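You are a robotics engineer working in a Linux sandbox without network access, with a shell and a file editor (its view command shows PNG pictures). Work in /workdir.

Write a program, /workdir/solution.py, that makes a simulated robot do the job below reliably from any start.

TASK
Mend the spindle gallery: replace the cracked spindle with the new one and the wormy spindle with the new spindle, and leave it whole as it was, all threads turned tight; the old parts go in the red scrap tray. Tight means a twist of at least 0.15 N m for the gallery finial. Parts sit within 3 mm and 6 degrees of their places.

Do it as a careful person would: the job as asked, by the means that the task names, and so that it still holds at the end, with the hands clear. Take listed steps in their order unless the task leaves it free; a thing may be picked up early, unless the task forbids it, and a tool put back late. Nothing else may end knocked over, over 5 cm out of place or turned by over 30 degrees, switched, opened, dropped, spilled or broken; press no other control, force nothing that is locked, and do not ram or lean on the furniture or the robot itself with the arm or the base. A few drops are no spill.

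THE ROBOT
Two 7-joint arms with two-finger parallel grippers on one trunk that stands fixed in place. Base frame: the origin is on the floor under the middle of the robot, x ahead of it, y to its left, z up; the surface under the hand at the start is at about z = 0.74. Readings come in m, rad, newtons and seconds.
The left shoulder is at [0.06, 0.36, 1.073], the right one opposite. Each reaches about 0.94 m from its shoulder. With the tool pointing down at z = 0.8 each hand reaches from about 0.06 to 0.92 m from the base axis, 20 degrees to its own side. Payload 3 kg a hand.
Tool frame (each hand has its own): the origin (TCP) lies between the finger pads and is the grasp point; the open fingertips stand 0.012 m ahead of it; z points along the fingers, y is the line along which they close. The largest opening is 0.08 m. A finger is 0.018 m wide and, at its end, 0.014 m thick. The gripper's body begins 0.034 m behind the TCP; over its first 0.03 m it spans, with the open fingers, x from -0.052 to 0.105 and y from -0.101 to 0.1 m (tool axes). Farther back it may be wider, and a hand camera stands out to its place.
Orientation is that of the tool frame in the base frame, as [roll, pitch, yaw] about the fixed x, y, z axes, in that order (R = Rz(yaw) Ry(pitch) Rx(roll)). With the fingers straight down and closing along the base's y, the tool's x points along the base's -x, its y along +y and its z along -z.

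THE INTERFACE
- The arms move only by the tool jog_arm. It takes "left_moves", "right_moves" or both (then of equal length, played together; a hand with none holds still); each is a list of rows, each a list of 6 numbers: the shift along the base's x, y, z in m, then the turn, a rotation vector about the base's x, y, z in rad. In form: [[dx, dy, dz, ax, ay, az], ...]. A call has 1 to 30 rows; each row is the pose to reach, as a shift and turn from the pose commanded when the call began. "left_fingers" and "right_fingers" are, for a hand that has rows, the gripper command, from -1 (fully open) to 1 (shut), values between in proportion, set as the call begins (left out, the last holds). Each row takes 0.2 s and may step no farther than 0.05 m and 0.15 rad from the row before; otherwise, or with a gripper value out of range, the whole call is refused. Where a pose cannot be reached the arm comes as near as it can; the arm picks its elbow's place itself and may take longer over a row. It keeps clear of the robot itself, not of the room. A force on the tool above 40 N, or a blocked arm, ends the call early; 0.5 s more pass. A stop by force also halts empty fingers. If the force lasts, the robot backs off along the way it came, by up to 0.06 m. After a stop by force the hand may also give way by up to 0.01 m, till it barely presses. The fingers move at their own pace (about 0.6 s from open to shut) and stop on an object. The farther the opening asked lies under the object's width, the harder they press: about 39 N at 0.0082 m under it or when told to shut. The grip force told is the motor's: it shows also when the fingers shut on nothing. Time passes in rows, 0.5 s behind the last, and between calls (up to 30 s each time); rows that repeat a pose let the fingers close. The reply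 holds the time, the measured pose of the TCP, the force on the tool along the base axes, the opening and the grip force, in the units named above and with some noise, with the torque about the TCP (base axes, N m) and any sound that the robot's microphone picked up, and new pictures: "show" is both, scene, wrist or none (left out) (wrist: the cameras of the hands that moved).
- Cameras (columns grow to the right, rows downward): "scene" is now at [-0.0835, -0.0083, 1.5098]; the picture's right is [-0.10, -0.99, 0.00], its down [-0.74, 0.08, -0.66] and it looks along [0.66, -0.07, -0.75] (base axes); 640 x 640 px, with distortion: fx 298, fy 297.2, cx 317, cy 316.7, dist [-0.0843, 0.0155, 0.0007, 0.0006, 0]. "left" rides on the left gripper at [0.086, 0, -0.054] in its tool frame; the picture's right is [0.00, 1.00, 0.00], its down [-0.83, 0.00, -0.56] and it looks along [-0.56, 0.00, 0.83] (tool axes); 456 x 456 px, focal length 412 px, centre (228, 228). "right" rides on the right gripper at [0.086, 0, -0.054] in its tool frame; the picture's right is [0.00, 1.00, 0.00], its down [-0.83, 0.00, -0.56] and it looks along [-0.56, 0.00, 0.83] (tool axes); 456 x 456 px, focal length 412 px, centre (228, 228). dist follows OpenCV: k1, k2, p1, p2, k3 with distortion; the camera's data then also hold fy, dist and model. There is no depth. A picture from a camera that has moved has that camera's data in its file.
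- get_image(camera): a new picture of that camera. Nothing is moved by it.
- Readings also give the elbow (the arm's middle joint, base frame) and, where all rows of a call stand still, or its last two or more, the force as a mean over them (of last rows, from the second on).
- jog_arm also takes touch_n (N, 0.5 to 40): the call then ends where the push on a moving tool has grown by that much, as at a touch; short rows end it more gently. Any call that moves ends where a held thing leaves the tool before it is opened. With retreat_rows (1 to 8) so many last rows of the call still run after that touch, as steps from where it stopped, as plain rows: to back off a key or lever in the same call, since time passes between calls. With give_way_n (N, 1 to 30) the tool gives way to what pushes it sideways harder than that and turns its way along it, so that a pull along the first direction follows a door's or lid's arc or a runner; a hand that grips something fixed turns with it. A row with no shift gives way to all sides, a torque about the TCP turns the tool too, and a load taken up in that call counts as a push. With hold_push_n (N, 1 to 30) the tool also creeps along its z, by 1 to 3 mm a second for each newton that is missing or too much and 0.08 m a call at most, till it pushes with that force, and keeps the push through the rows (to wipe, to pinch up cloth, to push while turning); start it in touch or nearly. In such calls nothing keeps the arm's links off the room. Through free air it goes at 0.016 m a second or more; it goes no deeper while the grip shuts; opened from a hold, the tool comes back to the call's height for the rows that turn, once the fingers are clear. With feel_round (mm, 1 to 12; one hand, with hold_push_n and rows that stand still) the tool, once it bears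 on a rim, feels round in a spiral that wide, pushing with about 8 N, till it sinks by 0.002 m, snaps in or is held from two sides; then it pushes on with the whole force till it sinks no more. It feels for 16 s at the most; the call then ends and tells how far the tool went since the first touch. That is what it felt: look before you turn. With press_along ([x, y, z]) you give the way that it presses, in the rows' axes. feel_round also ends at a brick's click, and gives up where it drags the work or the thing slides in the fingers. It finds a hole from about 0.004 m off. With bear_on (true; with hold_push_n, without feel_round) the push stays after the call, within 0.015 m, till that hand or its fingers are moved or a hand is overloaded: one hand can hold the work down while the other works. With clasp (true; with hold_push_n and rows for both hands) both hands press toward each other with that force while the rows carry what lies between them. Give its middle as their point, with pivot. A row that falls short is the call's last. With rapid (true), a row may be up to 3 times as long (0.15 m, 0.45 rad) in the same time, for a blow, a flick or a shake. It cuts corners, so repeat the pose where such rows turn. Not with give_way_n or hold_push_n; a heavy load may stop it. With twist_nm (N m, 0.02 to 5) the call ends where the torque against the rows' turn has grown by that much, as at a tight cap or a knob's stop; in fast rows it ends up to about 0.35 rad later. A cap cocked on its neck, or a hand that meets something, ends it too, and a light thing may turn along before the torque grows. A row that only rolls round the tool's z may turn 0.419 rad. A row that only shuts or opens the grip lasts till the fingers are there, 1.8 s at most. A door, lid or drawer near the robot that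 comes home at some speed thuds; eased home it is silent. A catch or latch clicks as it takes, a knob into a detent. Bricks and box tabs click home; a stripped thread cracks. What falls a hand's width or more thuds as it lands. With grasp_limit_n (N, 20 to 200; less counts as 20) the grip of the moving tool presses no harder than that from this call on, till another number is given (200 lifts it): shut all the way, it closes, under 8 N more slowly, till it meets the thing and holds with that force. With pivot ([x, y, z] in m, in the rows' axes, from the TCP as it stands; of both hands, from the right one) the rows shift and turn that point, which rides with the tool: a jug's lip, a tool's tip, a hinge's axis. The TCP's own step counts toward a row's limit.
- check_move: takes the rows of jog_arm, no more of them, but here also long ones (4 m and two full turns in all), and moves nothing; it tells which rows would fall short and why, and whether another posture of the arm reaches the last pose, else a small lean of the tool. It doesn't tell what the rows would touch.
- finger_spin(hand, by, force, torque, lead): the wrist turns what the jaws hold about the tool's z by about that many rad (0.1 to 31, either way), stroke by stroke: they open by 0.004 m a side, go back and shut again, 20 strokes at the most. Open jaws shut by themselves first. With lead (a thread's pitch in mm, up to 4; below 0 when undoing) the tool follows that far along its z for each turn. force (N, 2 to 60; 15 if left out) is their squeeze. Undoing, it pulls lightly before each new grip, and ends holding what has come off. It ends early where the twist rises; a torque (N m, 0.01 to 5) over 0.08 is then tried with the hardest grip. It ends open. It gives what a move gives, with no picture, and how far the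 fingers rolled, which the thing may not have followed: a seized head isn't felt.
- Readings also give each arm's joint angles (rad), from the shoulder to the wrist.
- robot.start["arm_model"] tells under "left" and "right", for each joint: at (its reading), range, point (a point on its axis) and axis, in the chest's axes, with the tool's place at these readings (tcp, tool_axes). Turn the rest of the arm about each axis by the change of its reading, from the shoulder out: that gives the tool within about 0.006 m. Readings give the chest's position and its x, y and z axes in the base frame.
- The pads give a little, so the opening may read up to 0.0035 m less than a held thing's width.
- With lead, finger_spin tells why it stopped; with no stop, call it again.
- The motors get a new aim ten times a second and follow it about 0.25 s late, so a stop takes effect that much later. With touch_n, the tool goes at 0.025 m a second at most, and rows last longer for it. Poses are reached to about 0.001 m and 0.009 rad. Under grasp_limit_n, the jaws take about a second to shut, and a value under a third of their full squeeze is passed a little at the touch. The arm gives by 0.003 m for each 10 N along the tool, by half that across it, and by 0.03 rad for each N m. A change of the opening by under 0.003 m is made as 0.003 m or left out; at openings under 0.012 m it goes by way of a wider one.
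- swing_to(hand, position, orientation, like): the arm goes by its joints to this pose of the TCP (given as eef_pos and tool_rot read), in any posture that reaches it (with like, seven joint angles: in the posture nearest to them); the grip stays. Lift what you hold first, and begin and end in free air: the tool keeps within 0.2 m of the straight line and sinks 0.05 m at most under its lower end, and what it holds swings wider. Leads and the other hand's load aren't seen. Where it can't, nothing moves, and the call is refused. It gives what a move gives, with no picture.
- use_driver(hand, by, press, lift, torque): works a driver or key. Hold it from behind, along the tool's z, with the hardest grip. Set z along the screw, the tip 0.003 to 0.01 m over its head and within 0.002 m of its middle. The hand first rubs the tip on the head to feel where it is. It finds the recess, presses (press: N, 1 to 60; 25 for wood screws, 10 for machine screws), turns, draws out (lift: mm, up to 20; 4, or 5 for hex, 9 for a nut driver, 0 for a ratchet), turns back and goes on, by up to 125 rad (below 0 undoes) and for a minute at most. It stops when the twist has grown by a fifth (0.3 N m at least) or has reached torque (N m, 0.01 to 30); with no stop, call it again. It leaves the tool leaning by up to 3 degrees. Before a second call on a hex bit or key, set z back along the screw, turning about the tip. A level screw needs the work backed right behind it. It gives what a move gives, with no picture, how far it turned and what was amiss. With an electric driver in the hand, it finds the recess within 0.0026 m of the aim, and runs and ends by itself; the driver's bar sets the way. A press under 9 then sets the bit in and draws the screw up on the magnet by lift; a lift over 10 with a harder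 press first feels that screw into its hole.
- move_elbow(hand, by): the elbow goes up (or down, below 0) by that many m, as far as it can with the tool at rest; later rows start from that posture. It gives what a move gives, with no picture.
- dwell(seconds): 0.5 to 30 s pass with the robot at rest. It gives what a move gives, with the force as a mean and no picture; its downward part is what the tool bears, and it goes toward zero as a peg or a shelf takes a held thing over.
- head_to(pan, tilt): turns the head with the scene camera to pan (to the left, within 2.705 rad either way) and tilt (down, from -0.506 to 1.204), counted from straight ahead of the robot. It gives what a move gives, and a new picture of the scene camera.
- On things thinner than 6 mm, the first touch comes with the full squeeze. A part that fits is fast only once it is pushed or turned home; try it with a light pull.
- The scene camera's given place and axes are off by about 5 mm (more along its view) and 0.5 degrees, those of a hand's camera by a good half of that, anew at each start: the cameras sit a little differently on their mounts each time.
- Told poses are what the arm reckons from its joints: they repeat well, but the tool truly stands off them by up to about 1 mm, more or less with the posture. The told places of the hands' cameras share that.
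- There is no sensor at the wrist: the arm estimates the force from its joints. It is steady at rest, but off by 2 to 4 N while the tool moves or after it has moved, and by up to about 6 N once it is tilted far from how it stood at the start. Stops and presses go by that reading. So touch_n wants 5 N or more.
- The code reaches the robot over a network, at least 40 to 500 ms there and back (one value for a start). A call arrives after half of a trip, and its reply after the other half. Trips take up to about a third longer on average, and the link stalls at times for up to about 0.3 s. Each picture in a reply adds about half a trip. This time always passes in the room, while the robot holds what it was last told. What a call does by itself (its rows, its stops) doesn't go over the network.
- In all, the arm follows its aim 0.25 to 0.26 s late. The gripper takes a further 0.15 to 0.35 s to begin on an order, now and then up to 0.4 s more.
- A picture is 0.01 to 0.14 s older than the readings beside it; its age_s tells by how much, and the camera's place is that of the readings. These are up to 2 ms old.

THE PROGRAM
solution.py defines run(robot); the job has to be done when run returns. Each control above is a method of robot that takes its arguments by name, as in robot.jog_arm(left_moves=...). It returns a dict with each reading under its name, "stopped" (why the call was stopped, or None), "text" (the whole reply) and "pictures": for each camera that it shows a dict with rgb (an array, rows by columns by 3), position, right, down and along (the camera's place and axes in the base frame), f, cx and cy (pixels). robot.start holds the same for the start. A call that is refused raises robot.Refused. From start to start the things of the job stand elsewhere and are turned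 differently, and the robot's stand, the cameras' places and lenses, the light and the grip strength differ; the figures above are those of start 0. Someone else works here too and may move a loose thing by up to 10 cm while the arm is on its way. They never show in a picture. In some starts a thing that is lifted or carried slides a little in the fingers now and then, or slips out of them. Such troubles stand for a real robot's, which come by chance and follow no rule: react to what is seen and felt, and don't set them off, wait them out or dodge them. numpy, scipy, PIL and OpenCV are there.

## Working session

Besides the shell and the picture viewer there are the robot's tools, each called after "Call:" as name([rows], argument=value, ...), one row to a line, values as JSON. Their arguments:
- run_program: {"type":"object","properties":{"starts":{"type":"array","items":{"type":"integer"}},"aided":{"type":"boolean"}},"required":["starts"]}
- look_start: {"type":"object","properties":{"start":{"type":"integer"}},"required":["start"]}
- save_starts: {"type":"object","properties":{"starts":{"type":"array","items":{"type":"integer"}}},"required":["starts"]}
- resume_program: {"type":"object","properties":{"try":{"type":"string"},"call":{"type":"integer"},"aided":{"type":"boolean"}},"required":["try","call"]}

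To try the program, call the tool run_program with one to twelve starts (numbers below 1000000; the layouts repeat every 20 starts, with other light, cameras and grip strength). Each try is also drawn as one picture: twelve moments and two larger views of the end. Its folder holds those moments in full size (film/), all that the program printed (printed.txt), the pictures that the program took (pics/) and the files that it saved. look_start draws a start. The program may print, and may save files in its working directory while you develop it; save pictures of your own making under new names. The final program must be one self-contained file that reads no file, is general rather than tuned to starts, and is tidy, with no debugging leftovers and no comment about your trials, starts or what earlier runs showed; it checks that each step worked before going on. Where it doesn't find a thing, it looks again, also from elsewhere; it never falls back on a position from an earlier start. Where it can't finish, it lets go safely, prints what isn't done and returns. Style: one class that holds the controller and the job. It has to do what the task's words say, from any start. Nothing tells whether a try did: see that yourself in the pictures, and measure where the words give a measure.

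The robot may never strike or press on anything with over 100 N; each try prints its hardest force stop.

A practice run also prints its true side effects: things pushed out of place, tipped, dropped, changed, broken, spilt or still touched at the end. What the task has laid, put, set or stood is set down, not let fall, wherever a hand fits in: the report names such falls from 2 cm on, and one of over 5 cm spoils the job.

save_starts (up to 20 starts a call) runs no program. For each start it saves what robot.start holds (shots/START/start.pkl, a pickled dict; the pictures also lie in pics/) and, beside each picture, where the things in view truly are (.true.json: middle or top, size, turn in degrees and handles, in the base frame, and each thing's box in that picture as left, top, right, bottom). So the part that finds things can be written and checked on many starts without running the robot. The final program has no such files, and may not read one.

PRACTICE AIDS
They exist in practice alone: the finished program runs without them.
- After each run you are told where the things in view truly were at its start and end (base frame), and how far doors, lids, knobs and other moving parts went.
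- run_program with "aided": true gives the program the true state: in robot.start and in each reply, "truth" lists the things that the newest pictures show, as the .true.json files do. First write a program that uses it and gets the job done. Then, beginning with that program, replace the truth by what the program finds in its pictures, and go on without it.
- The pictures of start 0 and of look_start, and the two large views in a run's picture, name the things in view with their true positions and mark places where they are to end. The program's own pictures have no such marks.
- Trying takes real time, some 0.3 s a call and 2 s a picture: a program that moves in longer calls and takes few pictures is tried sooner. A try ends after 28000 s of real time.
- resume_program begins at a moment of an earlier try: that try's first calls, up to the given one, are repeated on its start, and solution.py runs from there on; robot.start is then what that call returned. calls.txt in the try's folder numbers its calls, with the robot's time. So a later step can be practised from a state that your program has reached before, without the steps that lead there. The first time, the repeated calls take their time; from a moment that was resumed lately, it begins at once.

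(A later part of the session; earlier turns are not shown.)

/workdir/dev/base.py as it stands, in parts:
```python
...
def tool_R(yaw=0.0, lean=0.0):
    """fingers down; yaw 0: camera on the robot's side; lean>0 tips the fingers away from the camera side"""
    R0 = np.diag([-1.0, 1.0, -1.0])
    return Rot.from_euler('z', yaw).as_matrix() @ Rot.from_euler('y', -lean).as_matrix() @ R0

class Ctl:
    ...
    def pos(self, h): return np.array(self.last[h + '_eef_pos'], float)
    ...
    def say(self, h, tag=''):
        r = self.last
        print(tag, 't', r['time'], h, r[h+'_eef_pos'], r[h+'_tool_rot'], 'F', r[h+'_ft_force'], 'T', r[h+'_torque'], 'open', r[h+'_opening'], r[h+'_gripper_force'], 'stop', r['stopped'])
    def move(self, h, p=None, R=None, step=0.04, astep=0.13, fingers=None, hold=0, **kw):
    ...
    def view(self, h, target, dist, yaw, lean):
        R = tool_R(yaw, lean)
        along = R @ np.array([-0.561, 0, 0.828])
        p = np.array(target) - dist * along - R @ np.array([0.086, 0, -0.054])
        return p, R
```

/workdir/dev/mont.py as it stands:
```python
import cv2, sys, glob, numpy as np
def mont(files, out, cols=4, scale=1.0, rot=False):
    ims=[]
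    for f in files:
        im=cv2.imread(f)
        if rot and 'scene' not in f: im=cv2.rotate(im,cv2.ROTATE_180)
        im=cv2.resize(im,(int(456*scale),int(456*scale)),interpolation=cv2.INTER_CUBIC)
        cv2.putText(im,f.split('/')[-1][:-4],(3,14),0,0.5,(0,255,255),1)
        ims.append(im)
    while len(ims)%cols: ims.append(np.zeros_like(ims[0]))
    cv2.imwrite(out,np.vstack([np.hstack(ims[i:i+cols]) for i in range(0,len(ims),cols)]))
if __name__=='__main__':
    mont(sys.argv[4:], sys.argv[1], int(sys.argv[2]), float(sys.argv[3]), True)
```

View /workdir/pics/m.png

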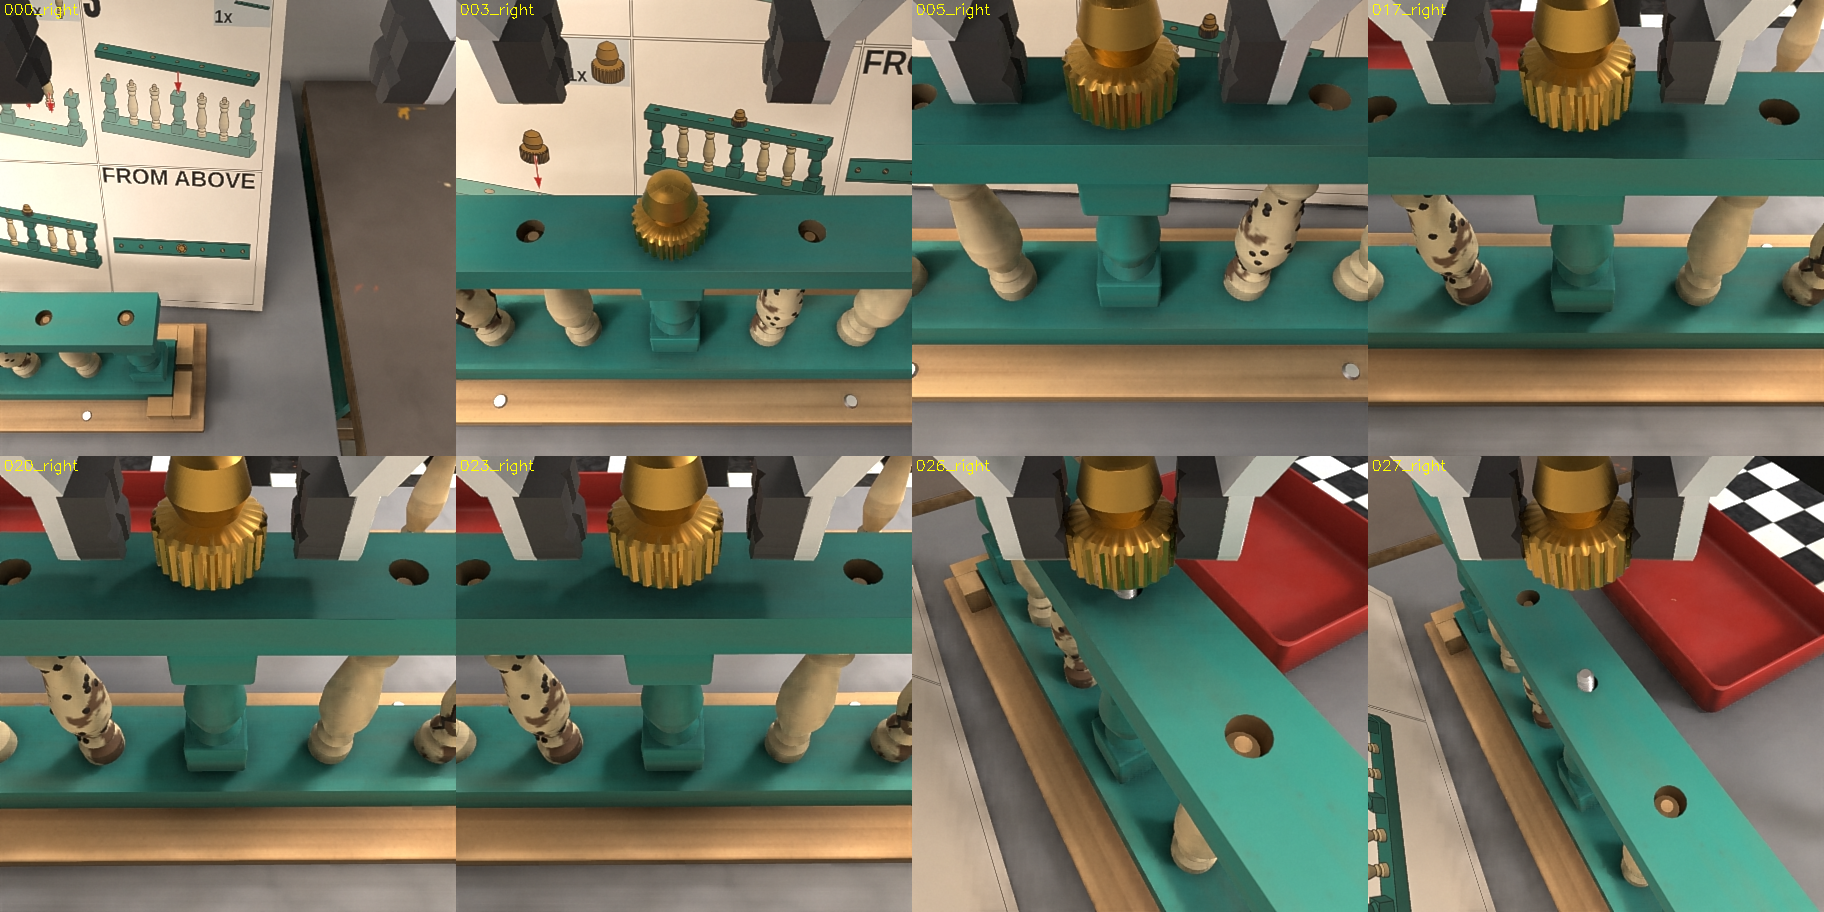

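View /workdir/runs/003_start0/film.png

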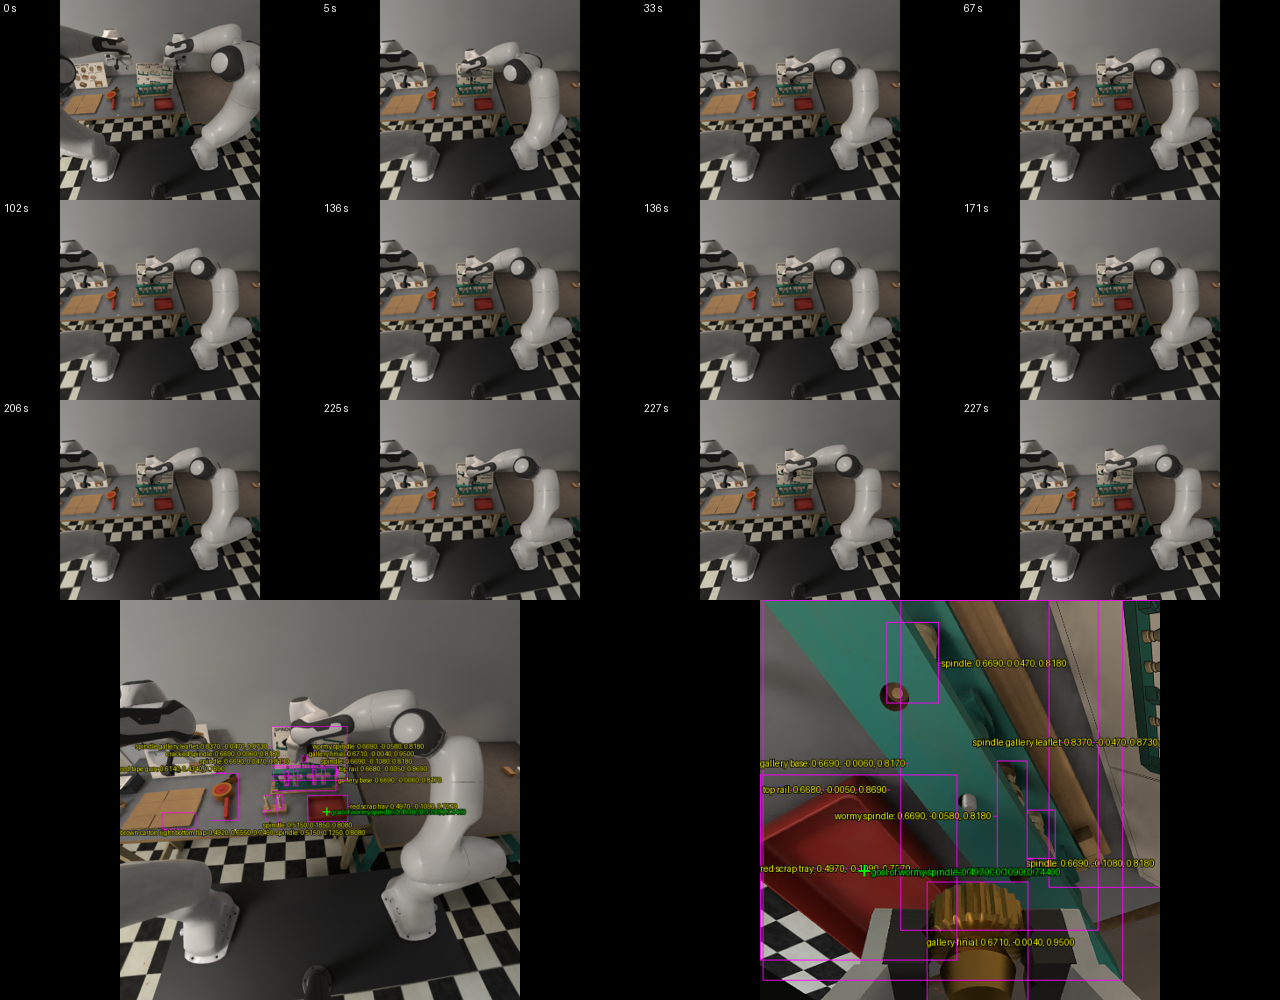

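```bash
cd /workdir; cat >> dev/base.py <<'EOF'

def brief(r):
    print('   |', ' | '.join(l for l in r['text'].split('\n') if not l.startswith(('left_','right_','chest','head','time'))))
def tr(r, keys=('finial','rail','spindle','base')):
    for o in r.get('truth', []):
        if any(k in o['name'] for k in keys) and 'leaflet' not in o['name'] and 'centre' in o: print('    ', o['name'], o['centre'], o['yaw'], o['tilt'])
EOF
cat dev/base.py > solution.py; cat >> solution.py <<'EOF'

def run(robot):
    c = Ctl(robot)
    h = 'right'
    G = np.array([0.6685, -0.0055, 0.0])
    c.move(h, G+[0,0,0.97], tool_R(np.pi/2))
    c.move(h, G+[0,0,0.97], tool_R(0))
    c.move(h, [0.42,0.05,0.97])
    c.move(h, [0.42,0.05,0.77], step=0.03); c.say(h)
    r = c.move(h, [0.42,0.05,0.745], step=0.004, touch_n=6, show='wrist'); c.say(h, 'down'); brief(r); tr(r, ['finial'])
    r = c.move(h, fingers=-0.2, hold=3); c.say(h)
    r = c.move(h, [0.42,0.05,0.97], show='wrist'); tr(r, ['finial'])
    c.move(h, G+[0,0,0.97], tool_R(np.pi/2), fingers=-0.5)
    c.move(h, G+[0,0,0.92], tool_R(np.pi/2), show='wrist')
    c.move(h, G+[0,0,0.872], tool_R(np.pi/2), step=0.015); c.say(h)
    r = c.move(h, fingers=1, hold=4, show='wrist'); c.say(h, 'grip'); tr(r)
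    for i in range(6):
        r = c.move(h, c.pos(h)+[0,0,0.004], step=0.002, hold=3); c.say(h, 'lift')
    r = c.move(h, c.pos(h)+[0,0,0.06], step=0.02, show='both'); c.say(h); tr(r)
    c.move(h, [0.45,-0.35,1.05], step=0.03)
    h = 'left'
    G = G + [0,0,0.82]
    for tgt, dist, yaw, lean in [(G, 0.42, 0, 0.3), (G+[0,0.075,0.02], 0.2, 0, 0.7), (G+[0,0.05,0.05], 0.15, 0, 0.), (G+[0,0.0,0.05], 0.3, 0, 0.)]:
        p, R = c.view(h, tgt, dist, yaw, lean)
        c.move(h, np.r_[p[:2], max(p[2], 1.0)], R)
        r = c.move(h, p, R, show='wrist'); c.say(h)
        c.move(h, np.r_[p[:2], max(p[2], 1.0)], R)
EOF
```

```text
(no output)
```

Call:
resume_program(try="003_start0", call=19, aided=true)

```text
start 0: the program ran to its end; ended at 291 s after 31 calls; force stops 0; side effects: gallery rail is still touched; picture: runs/004_start0/film.png
truly, at the start (base frame, m): spindle middle [0.515, 0.185, 0.808], turned -90.0 degrees; spindle middle [0.67, 0.047, 0.818], turned -90.0 degrees; spindle middle [0.515, 0.125, 0.808], turned -90.0 degrees; spindle middle [0.67, -0.107, 0.818], turned -90.0 degrees; top rail middle [0.67, -0.005, 0.869], turned -90.0 degrees; gallery finial middle [0.67, -0.005, 0.891], turned -90.0 degrees; cracked spindle middle [0.67, 0.097, 0.818], turned -90.0 degrees; wormy spindle middle [0.67, -0.057, 0.818], turned -90.0 degrees; scrap tray top [0.497, -0.109, 0.744], turned -90.0 degrees; spindle gallery leaflet middle [0.837, -0.047, 0.873], turned -93.0 degrees; gallery base middle [0.67, -0.005, 0.817], turned -90.0 degrees; red scrap tray middle [0.497, -0.109, 0.757], turned -90.0 degrees; red tape gun middle [0.614, 0.434, 0.769], turned 10.0 degrees
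truly, at the end (base frame, m): spindle middle [0.515, 0.185, 0.808], turned -90.0 degrees; spindle middle [0.669, 0.047, 0.818], turned -90.0 degrees; spindle middle [0.515, 0.125, 0.808], turned -90.0 degrees; spindle middle [0.669, -0.108, 0.818], turned -90.0 degrees; top rail middle [0.451, -0.349, 1.047], turned -90.0 degrees; gallery finial middle [0.42, 0.05, 0.755], turned -98.0 degrees; cracked spindle middle [0.669, 0.096, 0.818], turned -90.0 degrees; wormy spindle middle [0.669, -0.058, 0.818], turned -90.0 degrees; scrap tray top [0.497, -0.109, 0.744], turned -90.0 degrees; gallery base middle [0.669, -0.006, 0.817], turned -90.0 degrees; red scrap tray middle [0.497, -0.109, 0.757], turned -90.0 degrees; spindle gallery leaflet middle [0.837, -0.047, 0.873], turned -93.0 degrees
truly, parts that move: brown carton right bottom flap turns from 90 (shut) to 0 (open) degrees: -0 at the start, -0 to -0 on the way, -0 at the end
, 0.1, -1.1] T [0.01, 0.02, 0.08] open 0.0598 0.0 stop None
grip t 254.2 right [0.6687, -0.0058, 0.872] [-3.14, -0.007, -1.578] F [1.0, 0.3, -1.4] T [0.03, 0.03, 0.12] open 0.0339 39.0 stop None
     spindle [0.515, 0.185, 0.808] -90.0 0
     spindle [0.669, 0.047, 0.818] -90.0 0
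     spindle [0.515, 0.125, 0.808] -90.0 0
     spindle [0.669, -0.108, 0.818] -90.0 0
     top rail [0.669, -0.006, 0.869] -90.0 0
     gallery finial [0.42, 0.05, 0.755] -98.0 0
     cracked spindle [0.669, 0.096, 0.818] -90.0 0
     wormy spindle [0.669, -0.058, 0.818] -90.0 0
     gallery base [0.669, -0.006, 0.817] -90.0 0
lift t 256.4 right [0.6687, -0.006, 0.8756] [-3.14, -0.007, -1.578] F [1.8, -0.1, -3.1] T [-0.02, 0.09, 0.05] open 0.0339 38.7 stop None
lift t 258.3 right [0.6688, -0.0058, 0.88] [-3.14, -0.007, -1.578] F [3.1, -0.8, -3.4] T [0.11, 0.16, -0.03] open 0.0339 39.3 stop None
lift t 260.3 right [0.6686, -0.0059, 0.8839] [-3.14, -0.007, -1.578] F [2.2, -0.9, -3.1] T [0.12, -0.02, -0.07] open 0.0339 39.2 stop None
lift t 262.3 right [0.669, -0.0054, 0.8883] [-3.14, -0.007, -1.578] F [1.1, -1.1, -3.1] T [0.14, -0.03, -0.09] open 0.0339 39.0 stop None
lift t 264.2 right [0.669, -0.0054, 0.8916] [-3.14, -0.007, -1.578] F [0.7, -1.7, -2.5] T [0.23, 0.05, -0.08] open 0.0339 38.8 stop None
lift t 266.2 right [0.669, -0.0056, 0.8963] [-3.14, -0.007, -1.578] F [1.9, -1.2, -2.2] T [0.2, 0.15, -0.04] open 0.0339 39.1 stop None
 t 267.6 right [0.6684, -0.0059, 0.9564] [-3.14, -0.007, -1.578] F [2.3, -1.1, -1.4] T [0.13, 0.23, -0.04] open 0.0339 39.2 stop None
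     spindle [0.515, 0.185, 0.808] -90.0 0
     spindle [0.669, 0.047, 0.818] -90.0 0
     spindle [0.515, 0.125, 0.808] -90.0 0
     spindle [0.669, -0.108, 0.818] -90.0 0
     top rail [0.668, -0.006, 0.954] -90.0 0
     gallery finial [0.42, 0.05, 0.755] -98.0 0
     cracked spindle [0.669, 0.096, 0.818] -90.0 0
     wormy spindle [0.669, -0.058, 0.818] -90.0 0
     gallery base [0.669, -0.006, 0.817] -90.0 0
 t 276.1 left [0.4381, -0.0046, 1.0555] [-3.142, 0.304, -3.136] F [-1.6, -0.9, 0.1] T [-0.02, -0.06, 0.08] open 0.0801 0.0 stop None
 t 281.3 left [0.5761, 0.0696, 0.9088] [-3.138, 0.703, 3.14] F [-2.4, -1.5, 0.7] T [0.2, -0.03, 0.27] open 0.0801 0.1 stop None
 t 286.1 left [0.6705, 0.0444, 0.94] [3.14, 0.0, -3.136] F [-0.9, -0.8, 1.4] T [-0.12, 0.02, 0.01] open 0.0801 0.1 stop None
 t 289.8 left [0.5857, -0.0064, 1.0655] [-3.137, 0.0, -3.14] F [-0.3, -1.1, 0.0] T [-0.12, 0.13, -0.06] open 0.0801 0.0 stop None
```

```bash
cd /workdir; head -12 runs/004_start0/printed.txt; tail -n 33 runs/004_start0/calls.txt | tr '\n' ';'; ls runs/004_start0/pics/*.png | tr '\n' ' '; python3 dev/mont.py pics/m.png 4 1 $(ls runs/004_start0/pics/*.png | tail -n 11)
```

```text
 t 239.7 right [0.4198, 0.0511, 0.7705] [3.138, 0.002, 3.136] F [1.3, 0.0, -0.6] T [0.04, 0.07, 0.01] open 0.0251 38.6 stop None
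down t 241.6 right [0.4201, 0.0504, 0.7558] [3.138, 0.0, 3.136] F [1.5, -0.3, 1.1] T [0.18, 0.07, -0.06] open 0.0249 37.8 stop stopped in row 6 (right hand): the force on the tool changed by as much as was asked; the commanded pose now lies on the row's line, as far along as the tool got
   | right joints allow a turn about the tool's z of: [1.92, -5.236] | stopped in row 6 (right hand): the force on the tool changed by as much as was asked; the commanded pose now lies on the row's line, as far along as the tool got
     gallery finial [0.42, 0.05, 0.755] -98.0 0
 t 243.7 right [0.4201, 0.0504, 0.7558] [3.14, 0.0, 3.136] F [1.2, -0.4, 1.2] T [0.16, 0.08, -0.05] open 0.048 0.1 stop None
     gallery finial [0.42, 0.05, 0.755] -98.0 0
 t 252.1 right [0.6687, -0.0058, 0.872] [-3.14, -0.007, -1.578] F [0.9, 0.1, -1.1] T [0.01, 0.02, 0.08] open 0.0598 0.0 stop None
grip t 254.2 right [0.6687, -0.0058, 0.872] [-3.14, -0.007, -1.578] F [1.0, 0.3, -1.4] T [0.03, 0.03, 0.12] open 0.0339 39.0 stop None
     spindle [0.515, 0.185, 0.808] -90.0 0
     spindle [0.669, 0.047, 0.818] -90.0 0
     spindle [0.515, 0.125, 0.808] -90.0 0
     spindle [0.669, -0.108, 0.818] -90.0 0
18 224.8 s get_image;19 226.7 s jog_arm;20 232.0 s jog_arm;21 235.3 s jog_arm;22 237.5 s jog_arm;23 239.7 s jog_arm;24 241.6 s jog_arm;25 243.7 s jog_arm;26 245.7 s jog_arm;27 249.2 s jog_arm;28 250.3 s jog_arm;29 252.1 s jog_arm;30 254.2 s jog_arm;31 256.4 s jog_arm;32 258.3 s jog_arm;33 260.3 s jog_arm;34 262.3 s jog_arm;35 264.2 s jog_arm;36 266.2 s jog_arm;37 267.6 s jog_arm;38 271.4 s jog_arm;39 275.1 s jog_arm;40 276.1 s jog_arm;41 277.2 s jog_arm;42 279.9 s jog_arm;43 281.3 s jog_arm;44 282.8 s jog_arm;45 284.9 s jog_arm;46 286.1 s jog_arm;47 287.4 s jog_arm;48 288.8 s jog_arm;49 289.8 s jog_arm;50 290.9 s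 jog_arm;runs/004_start0/pics/028_right.png runs/004_start0/pics/028_scene.png runs/004_start0/pics/034_right.png runs/004_start0/pics/036_right.png runs/004_start0/pics/038_right.png runs/004_start0/pics/040_right.png runs/004_start0/pics/048_right.png runs/004_start0/pics/048_scene.png runs/004_start0/pics/051_left.png runs/004_start0/pics/054_left.png runs/004_start0/pics/058_left.png runs/004_start0/pics/061_left.png 
```

View /workdir/pics/m.png

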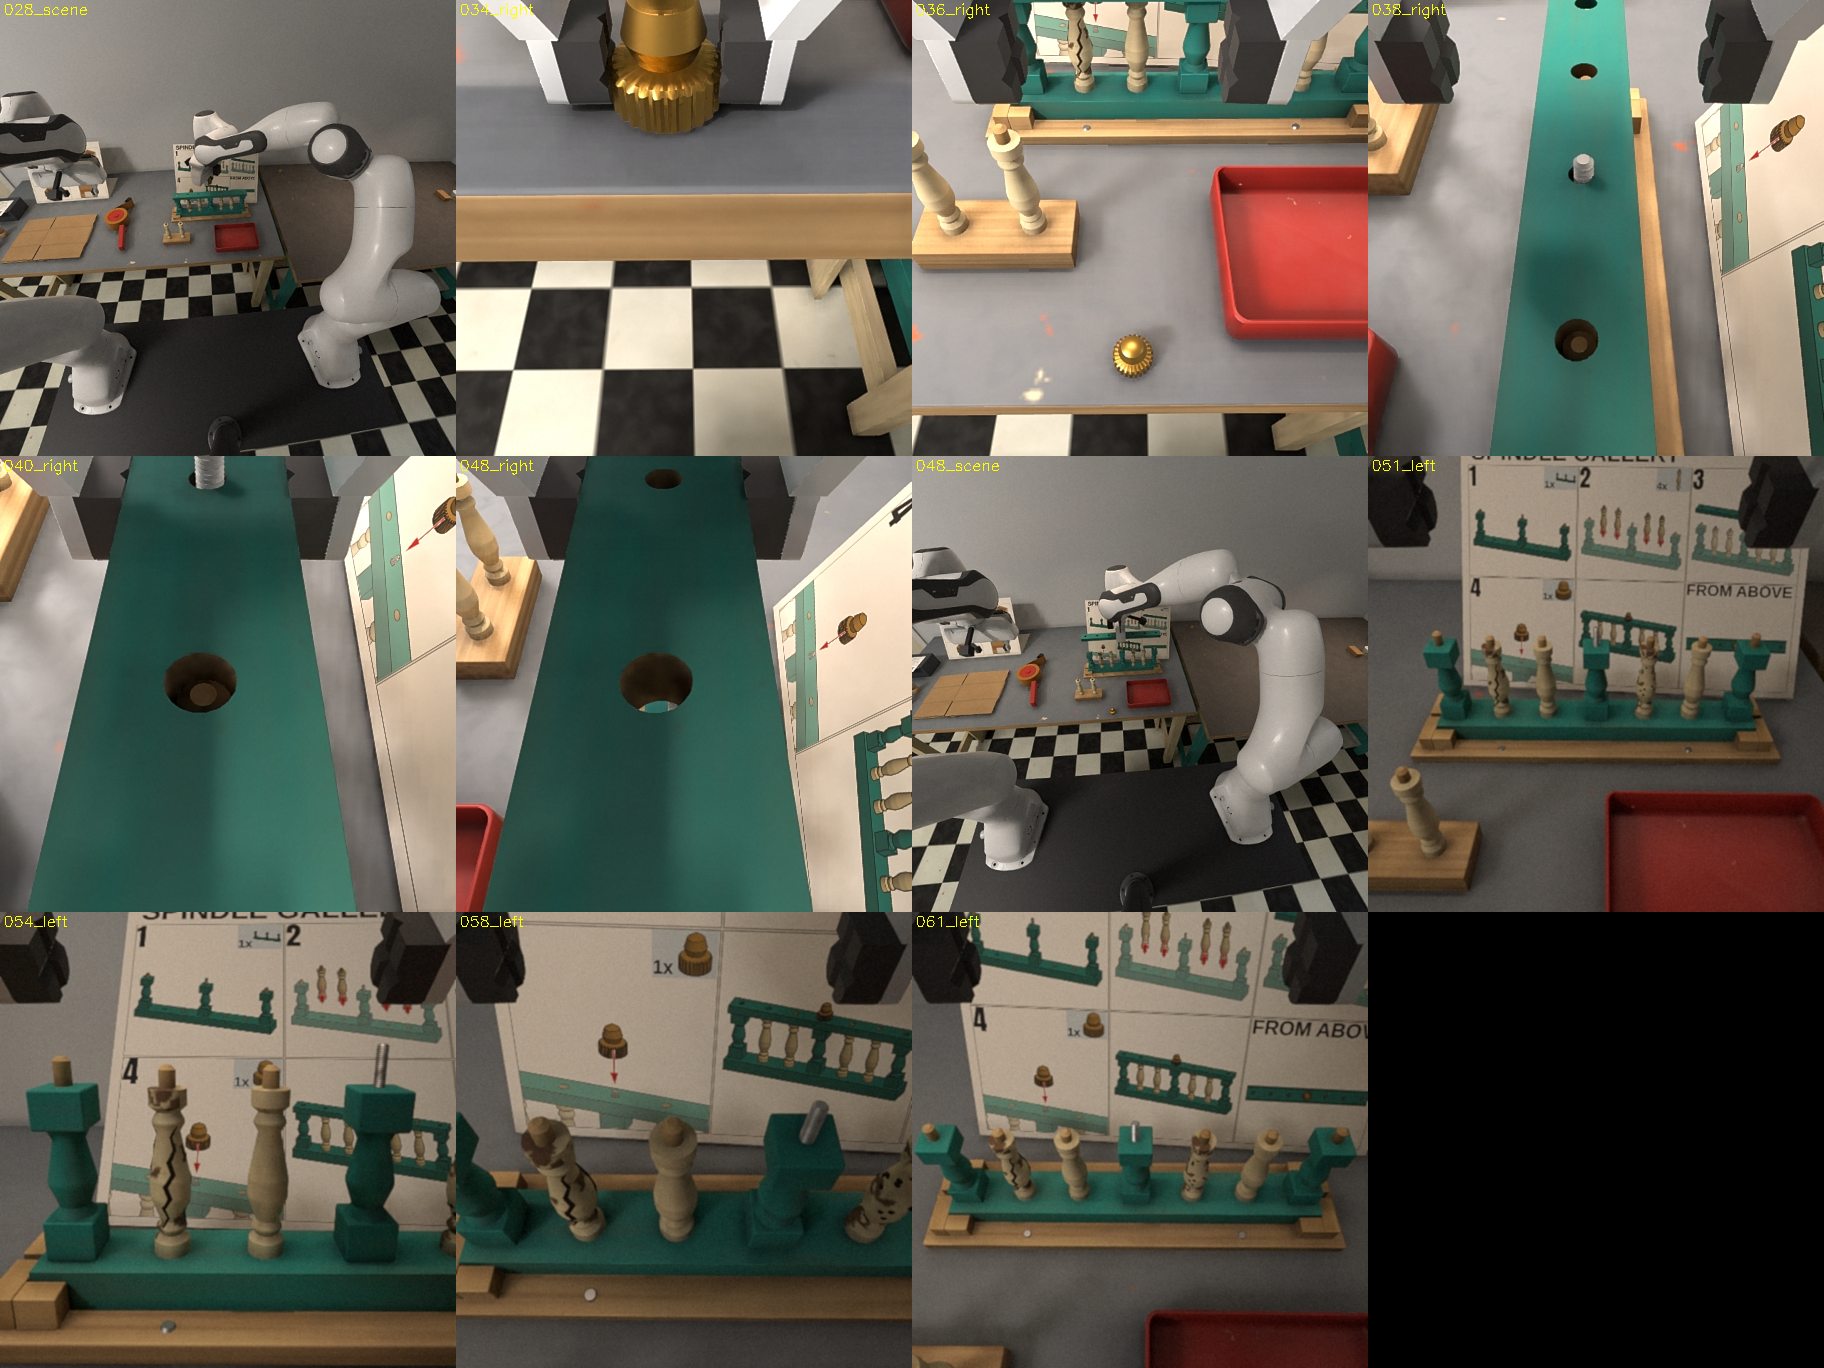

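```bash
cd /workdir; cat dev/base.py > solution.py; cat >> solution.py <<'EOF'

def fing(w): return 1 - w / 0.04
def run(robot):
    c = Ctl(robot)
    h = 'left'
    def go(p, R=None, **kw):
        r = c.move(h, p, R, **kw)
        return r
    S = np.array([0.669, 0.0963, 0.855])
    R = tool_R(0, 0.7)
    go(S + [-0.03, 0, 0.12], R, fingers=fing(0.032))
    go(S + [-0.02, 0, 0.03], R, show='wrist')
    go(S, R, step=0.01); go(S, R); c.say(h)
    r = go(None, fingers=1, hold=4, show='wrist'); c.say(h, 'grip'); tr(r, ['cracked'])
    for i in range(4):
        r = go(c.pos(h)+[0,0,0.004], step=0.002, hold=2); c.say(h, 'lift')
    r = go(c.pos(h)+[0,0,0.02], step=0.01, show='wrist'); c.say(h); tr(r, ['cracked','base'])
    r = go(c.pos(h)+[0,0,0.10], step=0.03)
    # lay along y, foot toward -y
    T = np.array([0.52, -0.075, 0.0])
    R = tool_R(np.pi/2, -0.25)
    go(T + [0,0,0.98], tool_R(0, 0.3))
    r = go(T + [0,0,0.93], R, show='both'); c.say(h); tr(r, ['cracked'])
    r = go(T + [0,0,0.81], R, step=0.02, show='wrist'); c.say(h); tr(r, ['cracked'])
    for z in (0.80, 0.79, 0.78, 0.772):
        r = go(T + [0,0,z], R, step=0.003, hold=2, show='wrist'); c.say(h); tr(r, ['cracked', 'red scrap'])
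    R = tool_R(np.pi/2, 0)
    r = go(T + [0,0,0.762], R, step=0.003, astep=0.05, hold=2, show='both'); c.say(h); tr(r, ['cracked', 'red scrap'])
    r = go(None, fingers=fing(0.032), hold=3)
    r = go(T + [0,0,0.93], R, show='wrist'); c.say(h); tr(r, ['cracked', 'red scrap'])
    go([0.6, 0.0963, 1.0], tool_R())
    for tgt, dist, yaw, lean in [([0.669,0.0963,0.775], 0.2, 0, 0.0), ([0.669,0.0963,0.775], 0.16, 0, 0.5)]:
        p, R = c.view(h, tgt, dist, yaw, lean)
        if lean: p = p + [-0.01, 0, 0.03]
        else: p = p + [-0.02, 0, 0.02]
        r = go(p, R, show='wrist'); c.say(h)
    go([0.6, 0.0963, 0.97], tool_R())
    N = np.array([0.515, 0.125, 0.848])
    go(N + [0,0,0.1], tool_R(), fingers=fing(0.032), show='wrist')
    go(N, tool_R(), step=0.02); go(N, tool_R(), show='wrist'); c.say(h)
    r = go(None, fingers=1, hold=4, show='wrist'); c.say(h, 'grip')
    for i in range(4):
        r = go(c.pos(h)+[0,0,0.004], step=0.002, hold=2); c.say(h, 'lift')
    r = go(c.pos(h)+[0,0,0.12], step=0.03, show='wrist'); c.say(h); tr(r, ['spindle'])
    S = np.array([0.669, 0.0963, 0.858])
    go(S+[0,0,0.12], tool_R())
    go(S+[0,0,0.02], tool_R(), step=0.02); r = go(S+[0,0,0.02], tool_R(), show='both'); c.say(h); tr(r, ['spindle'])
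EOF
```

```text
(no output)
```

Call:
resume_program(try="004_start0", call=50, aided=true)

```text
start 0: the program ran to its end; ended at 360 s after 37 calls; force stops 0; side effects: gallery spindle2 is still touched; gallery rail is still touched; picture: runs/005_start0/film.png
truly, at the start (base frame, m): spindle middle [0.515, 0.185, 0.808], turned -90.0 degrees; spindle middle [0.67, 0.047, 0.818], turned -90.0 degrees; spindle middle [0.515, 0.125, 0.808], turned -90.0 degrees; spindle middle [0.67, -0.107, 0.818], turned -90.0 degrees; top rail middle [0.67, -0.005, 0.869], turned -90.0 degrees; gallery finial middle [0.67, -0.005, 0.891], turned -90.0 degrees; cracked spindle middle [0.67, 0.097, 0.818], turned -90.0 degrees; wormy spindle middle [0.67, -0.057, 0.818], turned -90.0 degrees; scrap tray top [0.497, -0.109, 0.744], turned -90.0 degrees; spindle gallery leaflet middle [0.837, -0.047, 0.873], turned -93.0 degrees; gallery base middle [0.67, -0.005, 0.817], turned -90.0 degrees; red scrap tray middle [0.497, -0.109, 0.757], turned -90.0 degrees; red tape gun middle [0.614, 0.434, 0.769], turned 10.0 degrees
truly, at the end (base frame, m): spindle middle [0.515, 0.185, 0.808], turned -90.0 degrees; spindle middle [0.669, 0.047, 0.818], turned -90.0 degrees; spindle middle [0.668, 0.097, 0.837], turned -90.0 degrees; spindle middle [0.669, -0.107, 0.818], turned -90.0 degrees; top rail middle [0.45, -0.35, 1.047], turned -90.0 degrees; gallery finial middle [0.42, 0.05, 0.755], turned -101.0 degrees; cracked spindle middle [0.513, -0.109, 0.754], turned -2.0 degrees; wormy spindle middle [0.669, -0.057, 0.818], turned -90.0 degrees; scrap tray top [0.497, -0.13, 0.744], turned -91.0 degrees; gallery base middle [0.669, -0.006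, 0.817], turned -90.0 degrees; spindle gallery leaflet middle [0.837, -0.047, 0.873], turned -93.0 degrees; red scrap tray middle [0.497, -0.13, 0.757], turned -91.0 degrees; red tape gun middle [0.614, 0.434, 0.769], turned 10.0 degrees
truly, parts that move: brown carton right bottom flap turns from 90 (shut) to 0 (open) degrees: -0 at the start, -0 to -0 on the way, -0 at the end
, -0.0753, 0.7722] [-3.14, -0.249, -1.569] F [-0.7, -0.2, 5.4] T [-0.04, 0.02, 0.1] open 0.0189 38.5 stop None
     cracked spindle [0.519, -0.112, 0.765] -2.0 74
     red scrap tray [0.497, -0.126, 0.757] -91.0 0
 t 326.6 left [0.5189, -0.0756, 0.7616] [-3.141, -0.002, -1.575] F [-0.9, -0.6, 5.8] T [-0.41, 0.07, 0.11] open 0.0187 39.0 stop None
     cracked spindle [0.518, -0.114, 0.76] -2.0 81
     red scrap tray [0.497, -0.13, 0.757] -91.0 0
 t 331.1 left [0.5193, -0.0739, 0.928] [-3.14, 0.016, -1.574] F [-0.5, -0.9, 0.4] T [-0.04, 0.18, 0.07] open 0.0319 0.0 stop None
     cracked spindle [0.513, -0.109, 0.754] -2.0 91
     red scrap tray [0.497, -0.13, 0.757] -91.0 0
 t 336.1 left [0.6232, 0.0966, 0.9061] [3.138, -0.005, -3.136] F [-1.0, 0.3, 1.6] T [0.07, 0.22, 0.03] open 0.0319 0.0 stop None
 t 337.8 left [0.6176, 0.0967, 0.8722] [-3.141, 0.504, 3.134] F [-1.7, -0.7, 1.3] T [-0.03, 0.05, 0.0] open 0.0319 0.1 stop None
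 t 343.9 left [0.5156, 0.1252, 0.8474] [-3.14, -0.002, 3.141] F [-1.0, -1.4, 1.3] T [0.06, -0.04, 0.0] open 0.0319 0.1 stop None
grip t 346.2 left [0.5158, 0.1253, 0.8483] [3.138, -0.002, 3.141] F [-0.2, -1.3, 2.3] T [-0.14, 0.16, 0.06] open 0.0176 39.5 stop None
lift t 348.1 left [0.5158, 0.1255, 0.852] [3.136, -0.002, 3.141] F [-1.6, -1.3, 0.4] T [0.07, 0.0, -0.12] open 0.0176 38.5 stop None
lift t 349.9 left [0.5157, 0.1254, 0.8559] [3.136, -0.002, 3.141] F [0.4, -1.2, -0.3] T [0.23, 0.15, -0.06] open 0.0176 38.8 stop None
lift t 351.6 left [0.5156, 0.1255, 0.8599] [3.136, -0.002, 3.141] F [0.0, 0.0, 0.2] T [-0.1, 0.14, -0.04] open 0.0176 38.9 stop None
lift t 353.4 left [0.5156, 0.1253, 0.8642] [3.136, -0.002, 3.141] F [-0.9, -0.3, -1.0] T [-0.07, -0.06, 0.03] open 0.0176 39.4 stop None
 t 355.0 left [0.5152, 0.1258, 0.9838] [3.136, -0.002, 3.141] F [0.1, -1.1, -0.4] T [0.16, 0.17, -0.05] open 0.0176 39.0 stop None
     spindle [0.515, 0.185, 0.808] -90.0 0
     spindle [0.669, 0.047, 0.818] -90.0 0
     spindle [0.515, 0.126, 0.943] -90.0 0
     spindle [0.669, -0.107, 0.818] -90.0 0
     wormy spindle [0.669, -0.057, 0.818] -90.0 0
 t 359.6 left [0.6692, 0.0963, 0.8782] [3.135, -0.005, 3.14] F [-0.1, -0.4, 1.3] T [-0.03, 0.15, 0.05] open 0.0176 38.6 stop None
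     spindle [0.515, 0.185, 0.808] -90.0 0
     spindle [0.669, 0.047, 0.818] -90.0 0
     spindle [0.668, 0.097, 0.837] -90.0 0
     spindle [0.669, -0.107, 0.818] -90.0 0
     cracked spindle [0.513, -0.109, 0.754] -2.0 91
     wormy spindle [0.669, -0.057, 0.818] -90.0 0
```

```bash
cd /workdir; head -32 runs/005_start0/printed.txt; tail -n 3 runs/005_start0/calls.txt | tr '\n' ';'; python3 dev/mont.py pics/m.png 5 0.85 $(ls runs/005_start0/pics/*.png | tail -n 20)
```

```text
 t 295.6 left [0.6689, 0.0969, 0.8542] [3.141, 0.7, 3.136] F [-1.7, -0.4, 0.5] T [0.02, 0.29, 0.2] open 0.0323 0.0 stop None
grip t 297.8 left [0.669, 0.0968, 0.8543] [-3.133, 0.7, -3.134] F [-2.6, 0.3, 1.4] T [-0.08, 0.19, 0.12] open 0.0189 38.9 stop None
     cracked spindle [0.669, 0.097, 0.818] -90.0 0
lift t 299.7 left [0.6691, 0.0966, 0.8584] [-3.133, 0.7, -3.134] F [-2.0, -0.5, -0.5] T [-0.05, 0.07, 0.09] open 0.0189 39.2 stop None
lift t 301.5 left [0.669, 0.0965, 0.8623] [-3.133, 0.7, -3.134] F [-2.4, -0.1, -1.3] T [0.05, -0.01, 0.28] open 0.0189 38.6 stop None
lift t 303.2 left [0.669, 0.0964, 0.8664] [-3.133, 0.7, -3.134] F [-2.0, -0.6, 0.0] T [-0.03, 0.07, 0.25] open 0.0189 39.7 stop None
lift t 305.0 left [0.6689, 0.0962, 0.8706] [-3.133, 0.7, -3.134] F [-2.2, -0.3, -0.6] T [0.12, 0.05, 0.07] open 0.0189 39.2 stop None
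 t 306.4 left [0.6693, 0.0971, 0.8903] [-3.133, 0.7, -3.134] F [-3.6, -0.3, 0.2] T [-0.04, -0.09, 0.11] open 0.0189 39.0 stop None
     cracked spindle [0.669, 0.097, 0.854] -90.0 0
     gallery base [0.669, -0.006, 0.817] -90.0 0
 t 313.4 left [0.5205, -0.0748, 0.931] [3.141, -0.253, -1.578] F [-0.7, -0.6, 1.7] T [0.09, 0.11, -0.01] open 0.0189 39.2 stop None
     cracked spindle [0.52, -0.105, 0.91] -1.0 55
 t 315.9 left [0.5192, -0.0752, 0.8094] [-3.141, -0.253, -1.571] F [-1.0, -1.1, 1.7] T [0.16, 0.04, 0.01] open 0.0189 39.5 stop None
     cracked spindle [0.519, -0.105, 0.788] -1.0 55
 t 318.0 left [0.5202, -0.0747, 0.8001] [3.141, -0.244, -1.571] F [-0.6, -1.0, 0.5] T [0.02, -0.03, 0.0] open 0.0189 38.9 stop None
     cracked spindle [0.52, -0.105, 0.779] -1.0 54
     red scrap tray [0.498, -0.109, 0.757] -90.0 0
 t 320.1 left [0.52, -0.0756, 0.7926] [-3.138, -0.256, -1.564] F [-1.1, -0.3, 4.7] T [-0.14, -0.12, 0.27] open 0.0189 39.2 stop None
     cracked spindle [0.52, -0.108, 0.775] 0.0 60
     red scrap tray [0.498, -0.116, 0.757] -91.0 0
 t 322.4 left [0.521, -0.0743, 0.78] [3.138, -0.259, -1.571] F [-1.6, 0.2, 5.9] T [-0.07, -0.1, -0.04] open 0.0189 39.0 stop None
     cracked spindle [0.52, -0.109, 0.769] -2.0 69
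     red scrap tray [0.498, -0.121, 0.757] -91.0 0
 t 324.3 left [0.5205, -0.0753, 0.7722] [-3.14, -0.249, -1.569] F [-0.7, -0.2, 5.4] T [-0.04, 0.02, 0.1] open 0.0189 38.5 stop None
     cracked spindle [0.519, -0.112, 0.765] -2.0 74
     red scrap tray [0.497, -0.126, 0.757] -91.0 0
 t 326.6 left [0.5189, -0.0756, 0.7616] [-3.141, -0.002, -1.575] F [-0.9, -0.6, 5.8] T [-0.41, 0.07, 0.11] open 0.0187 39.0 stop None
     cracked spindle [0.518, -0.114, 0.76] -2.0 81
     red scrap tray [0.497, -0.13, 0.757] -91.0 0
 t 331.1 left [0.5193, -0.0739, 0.928] [-3.14, 0.016, -1.574] F [-0.5, -0.9, 0.4] T [-0.04, 0.18, 0.07] open 0.0319 0.0 stop None
     cracked spindle [0.513, -0.109, 0.754] -2.0 91
     red scrap tray [0.497, -0.13, 0.757] -91.0 0
85 356.7 s jog_arm;86 358.6 s jog_arm;87 359.6 s jog_arm;
```

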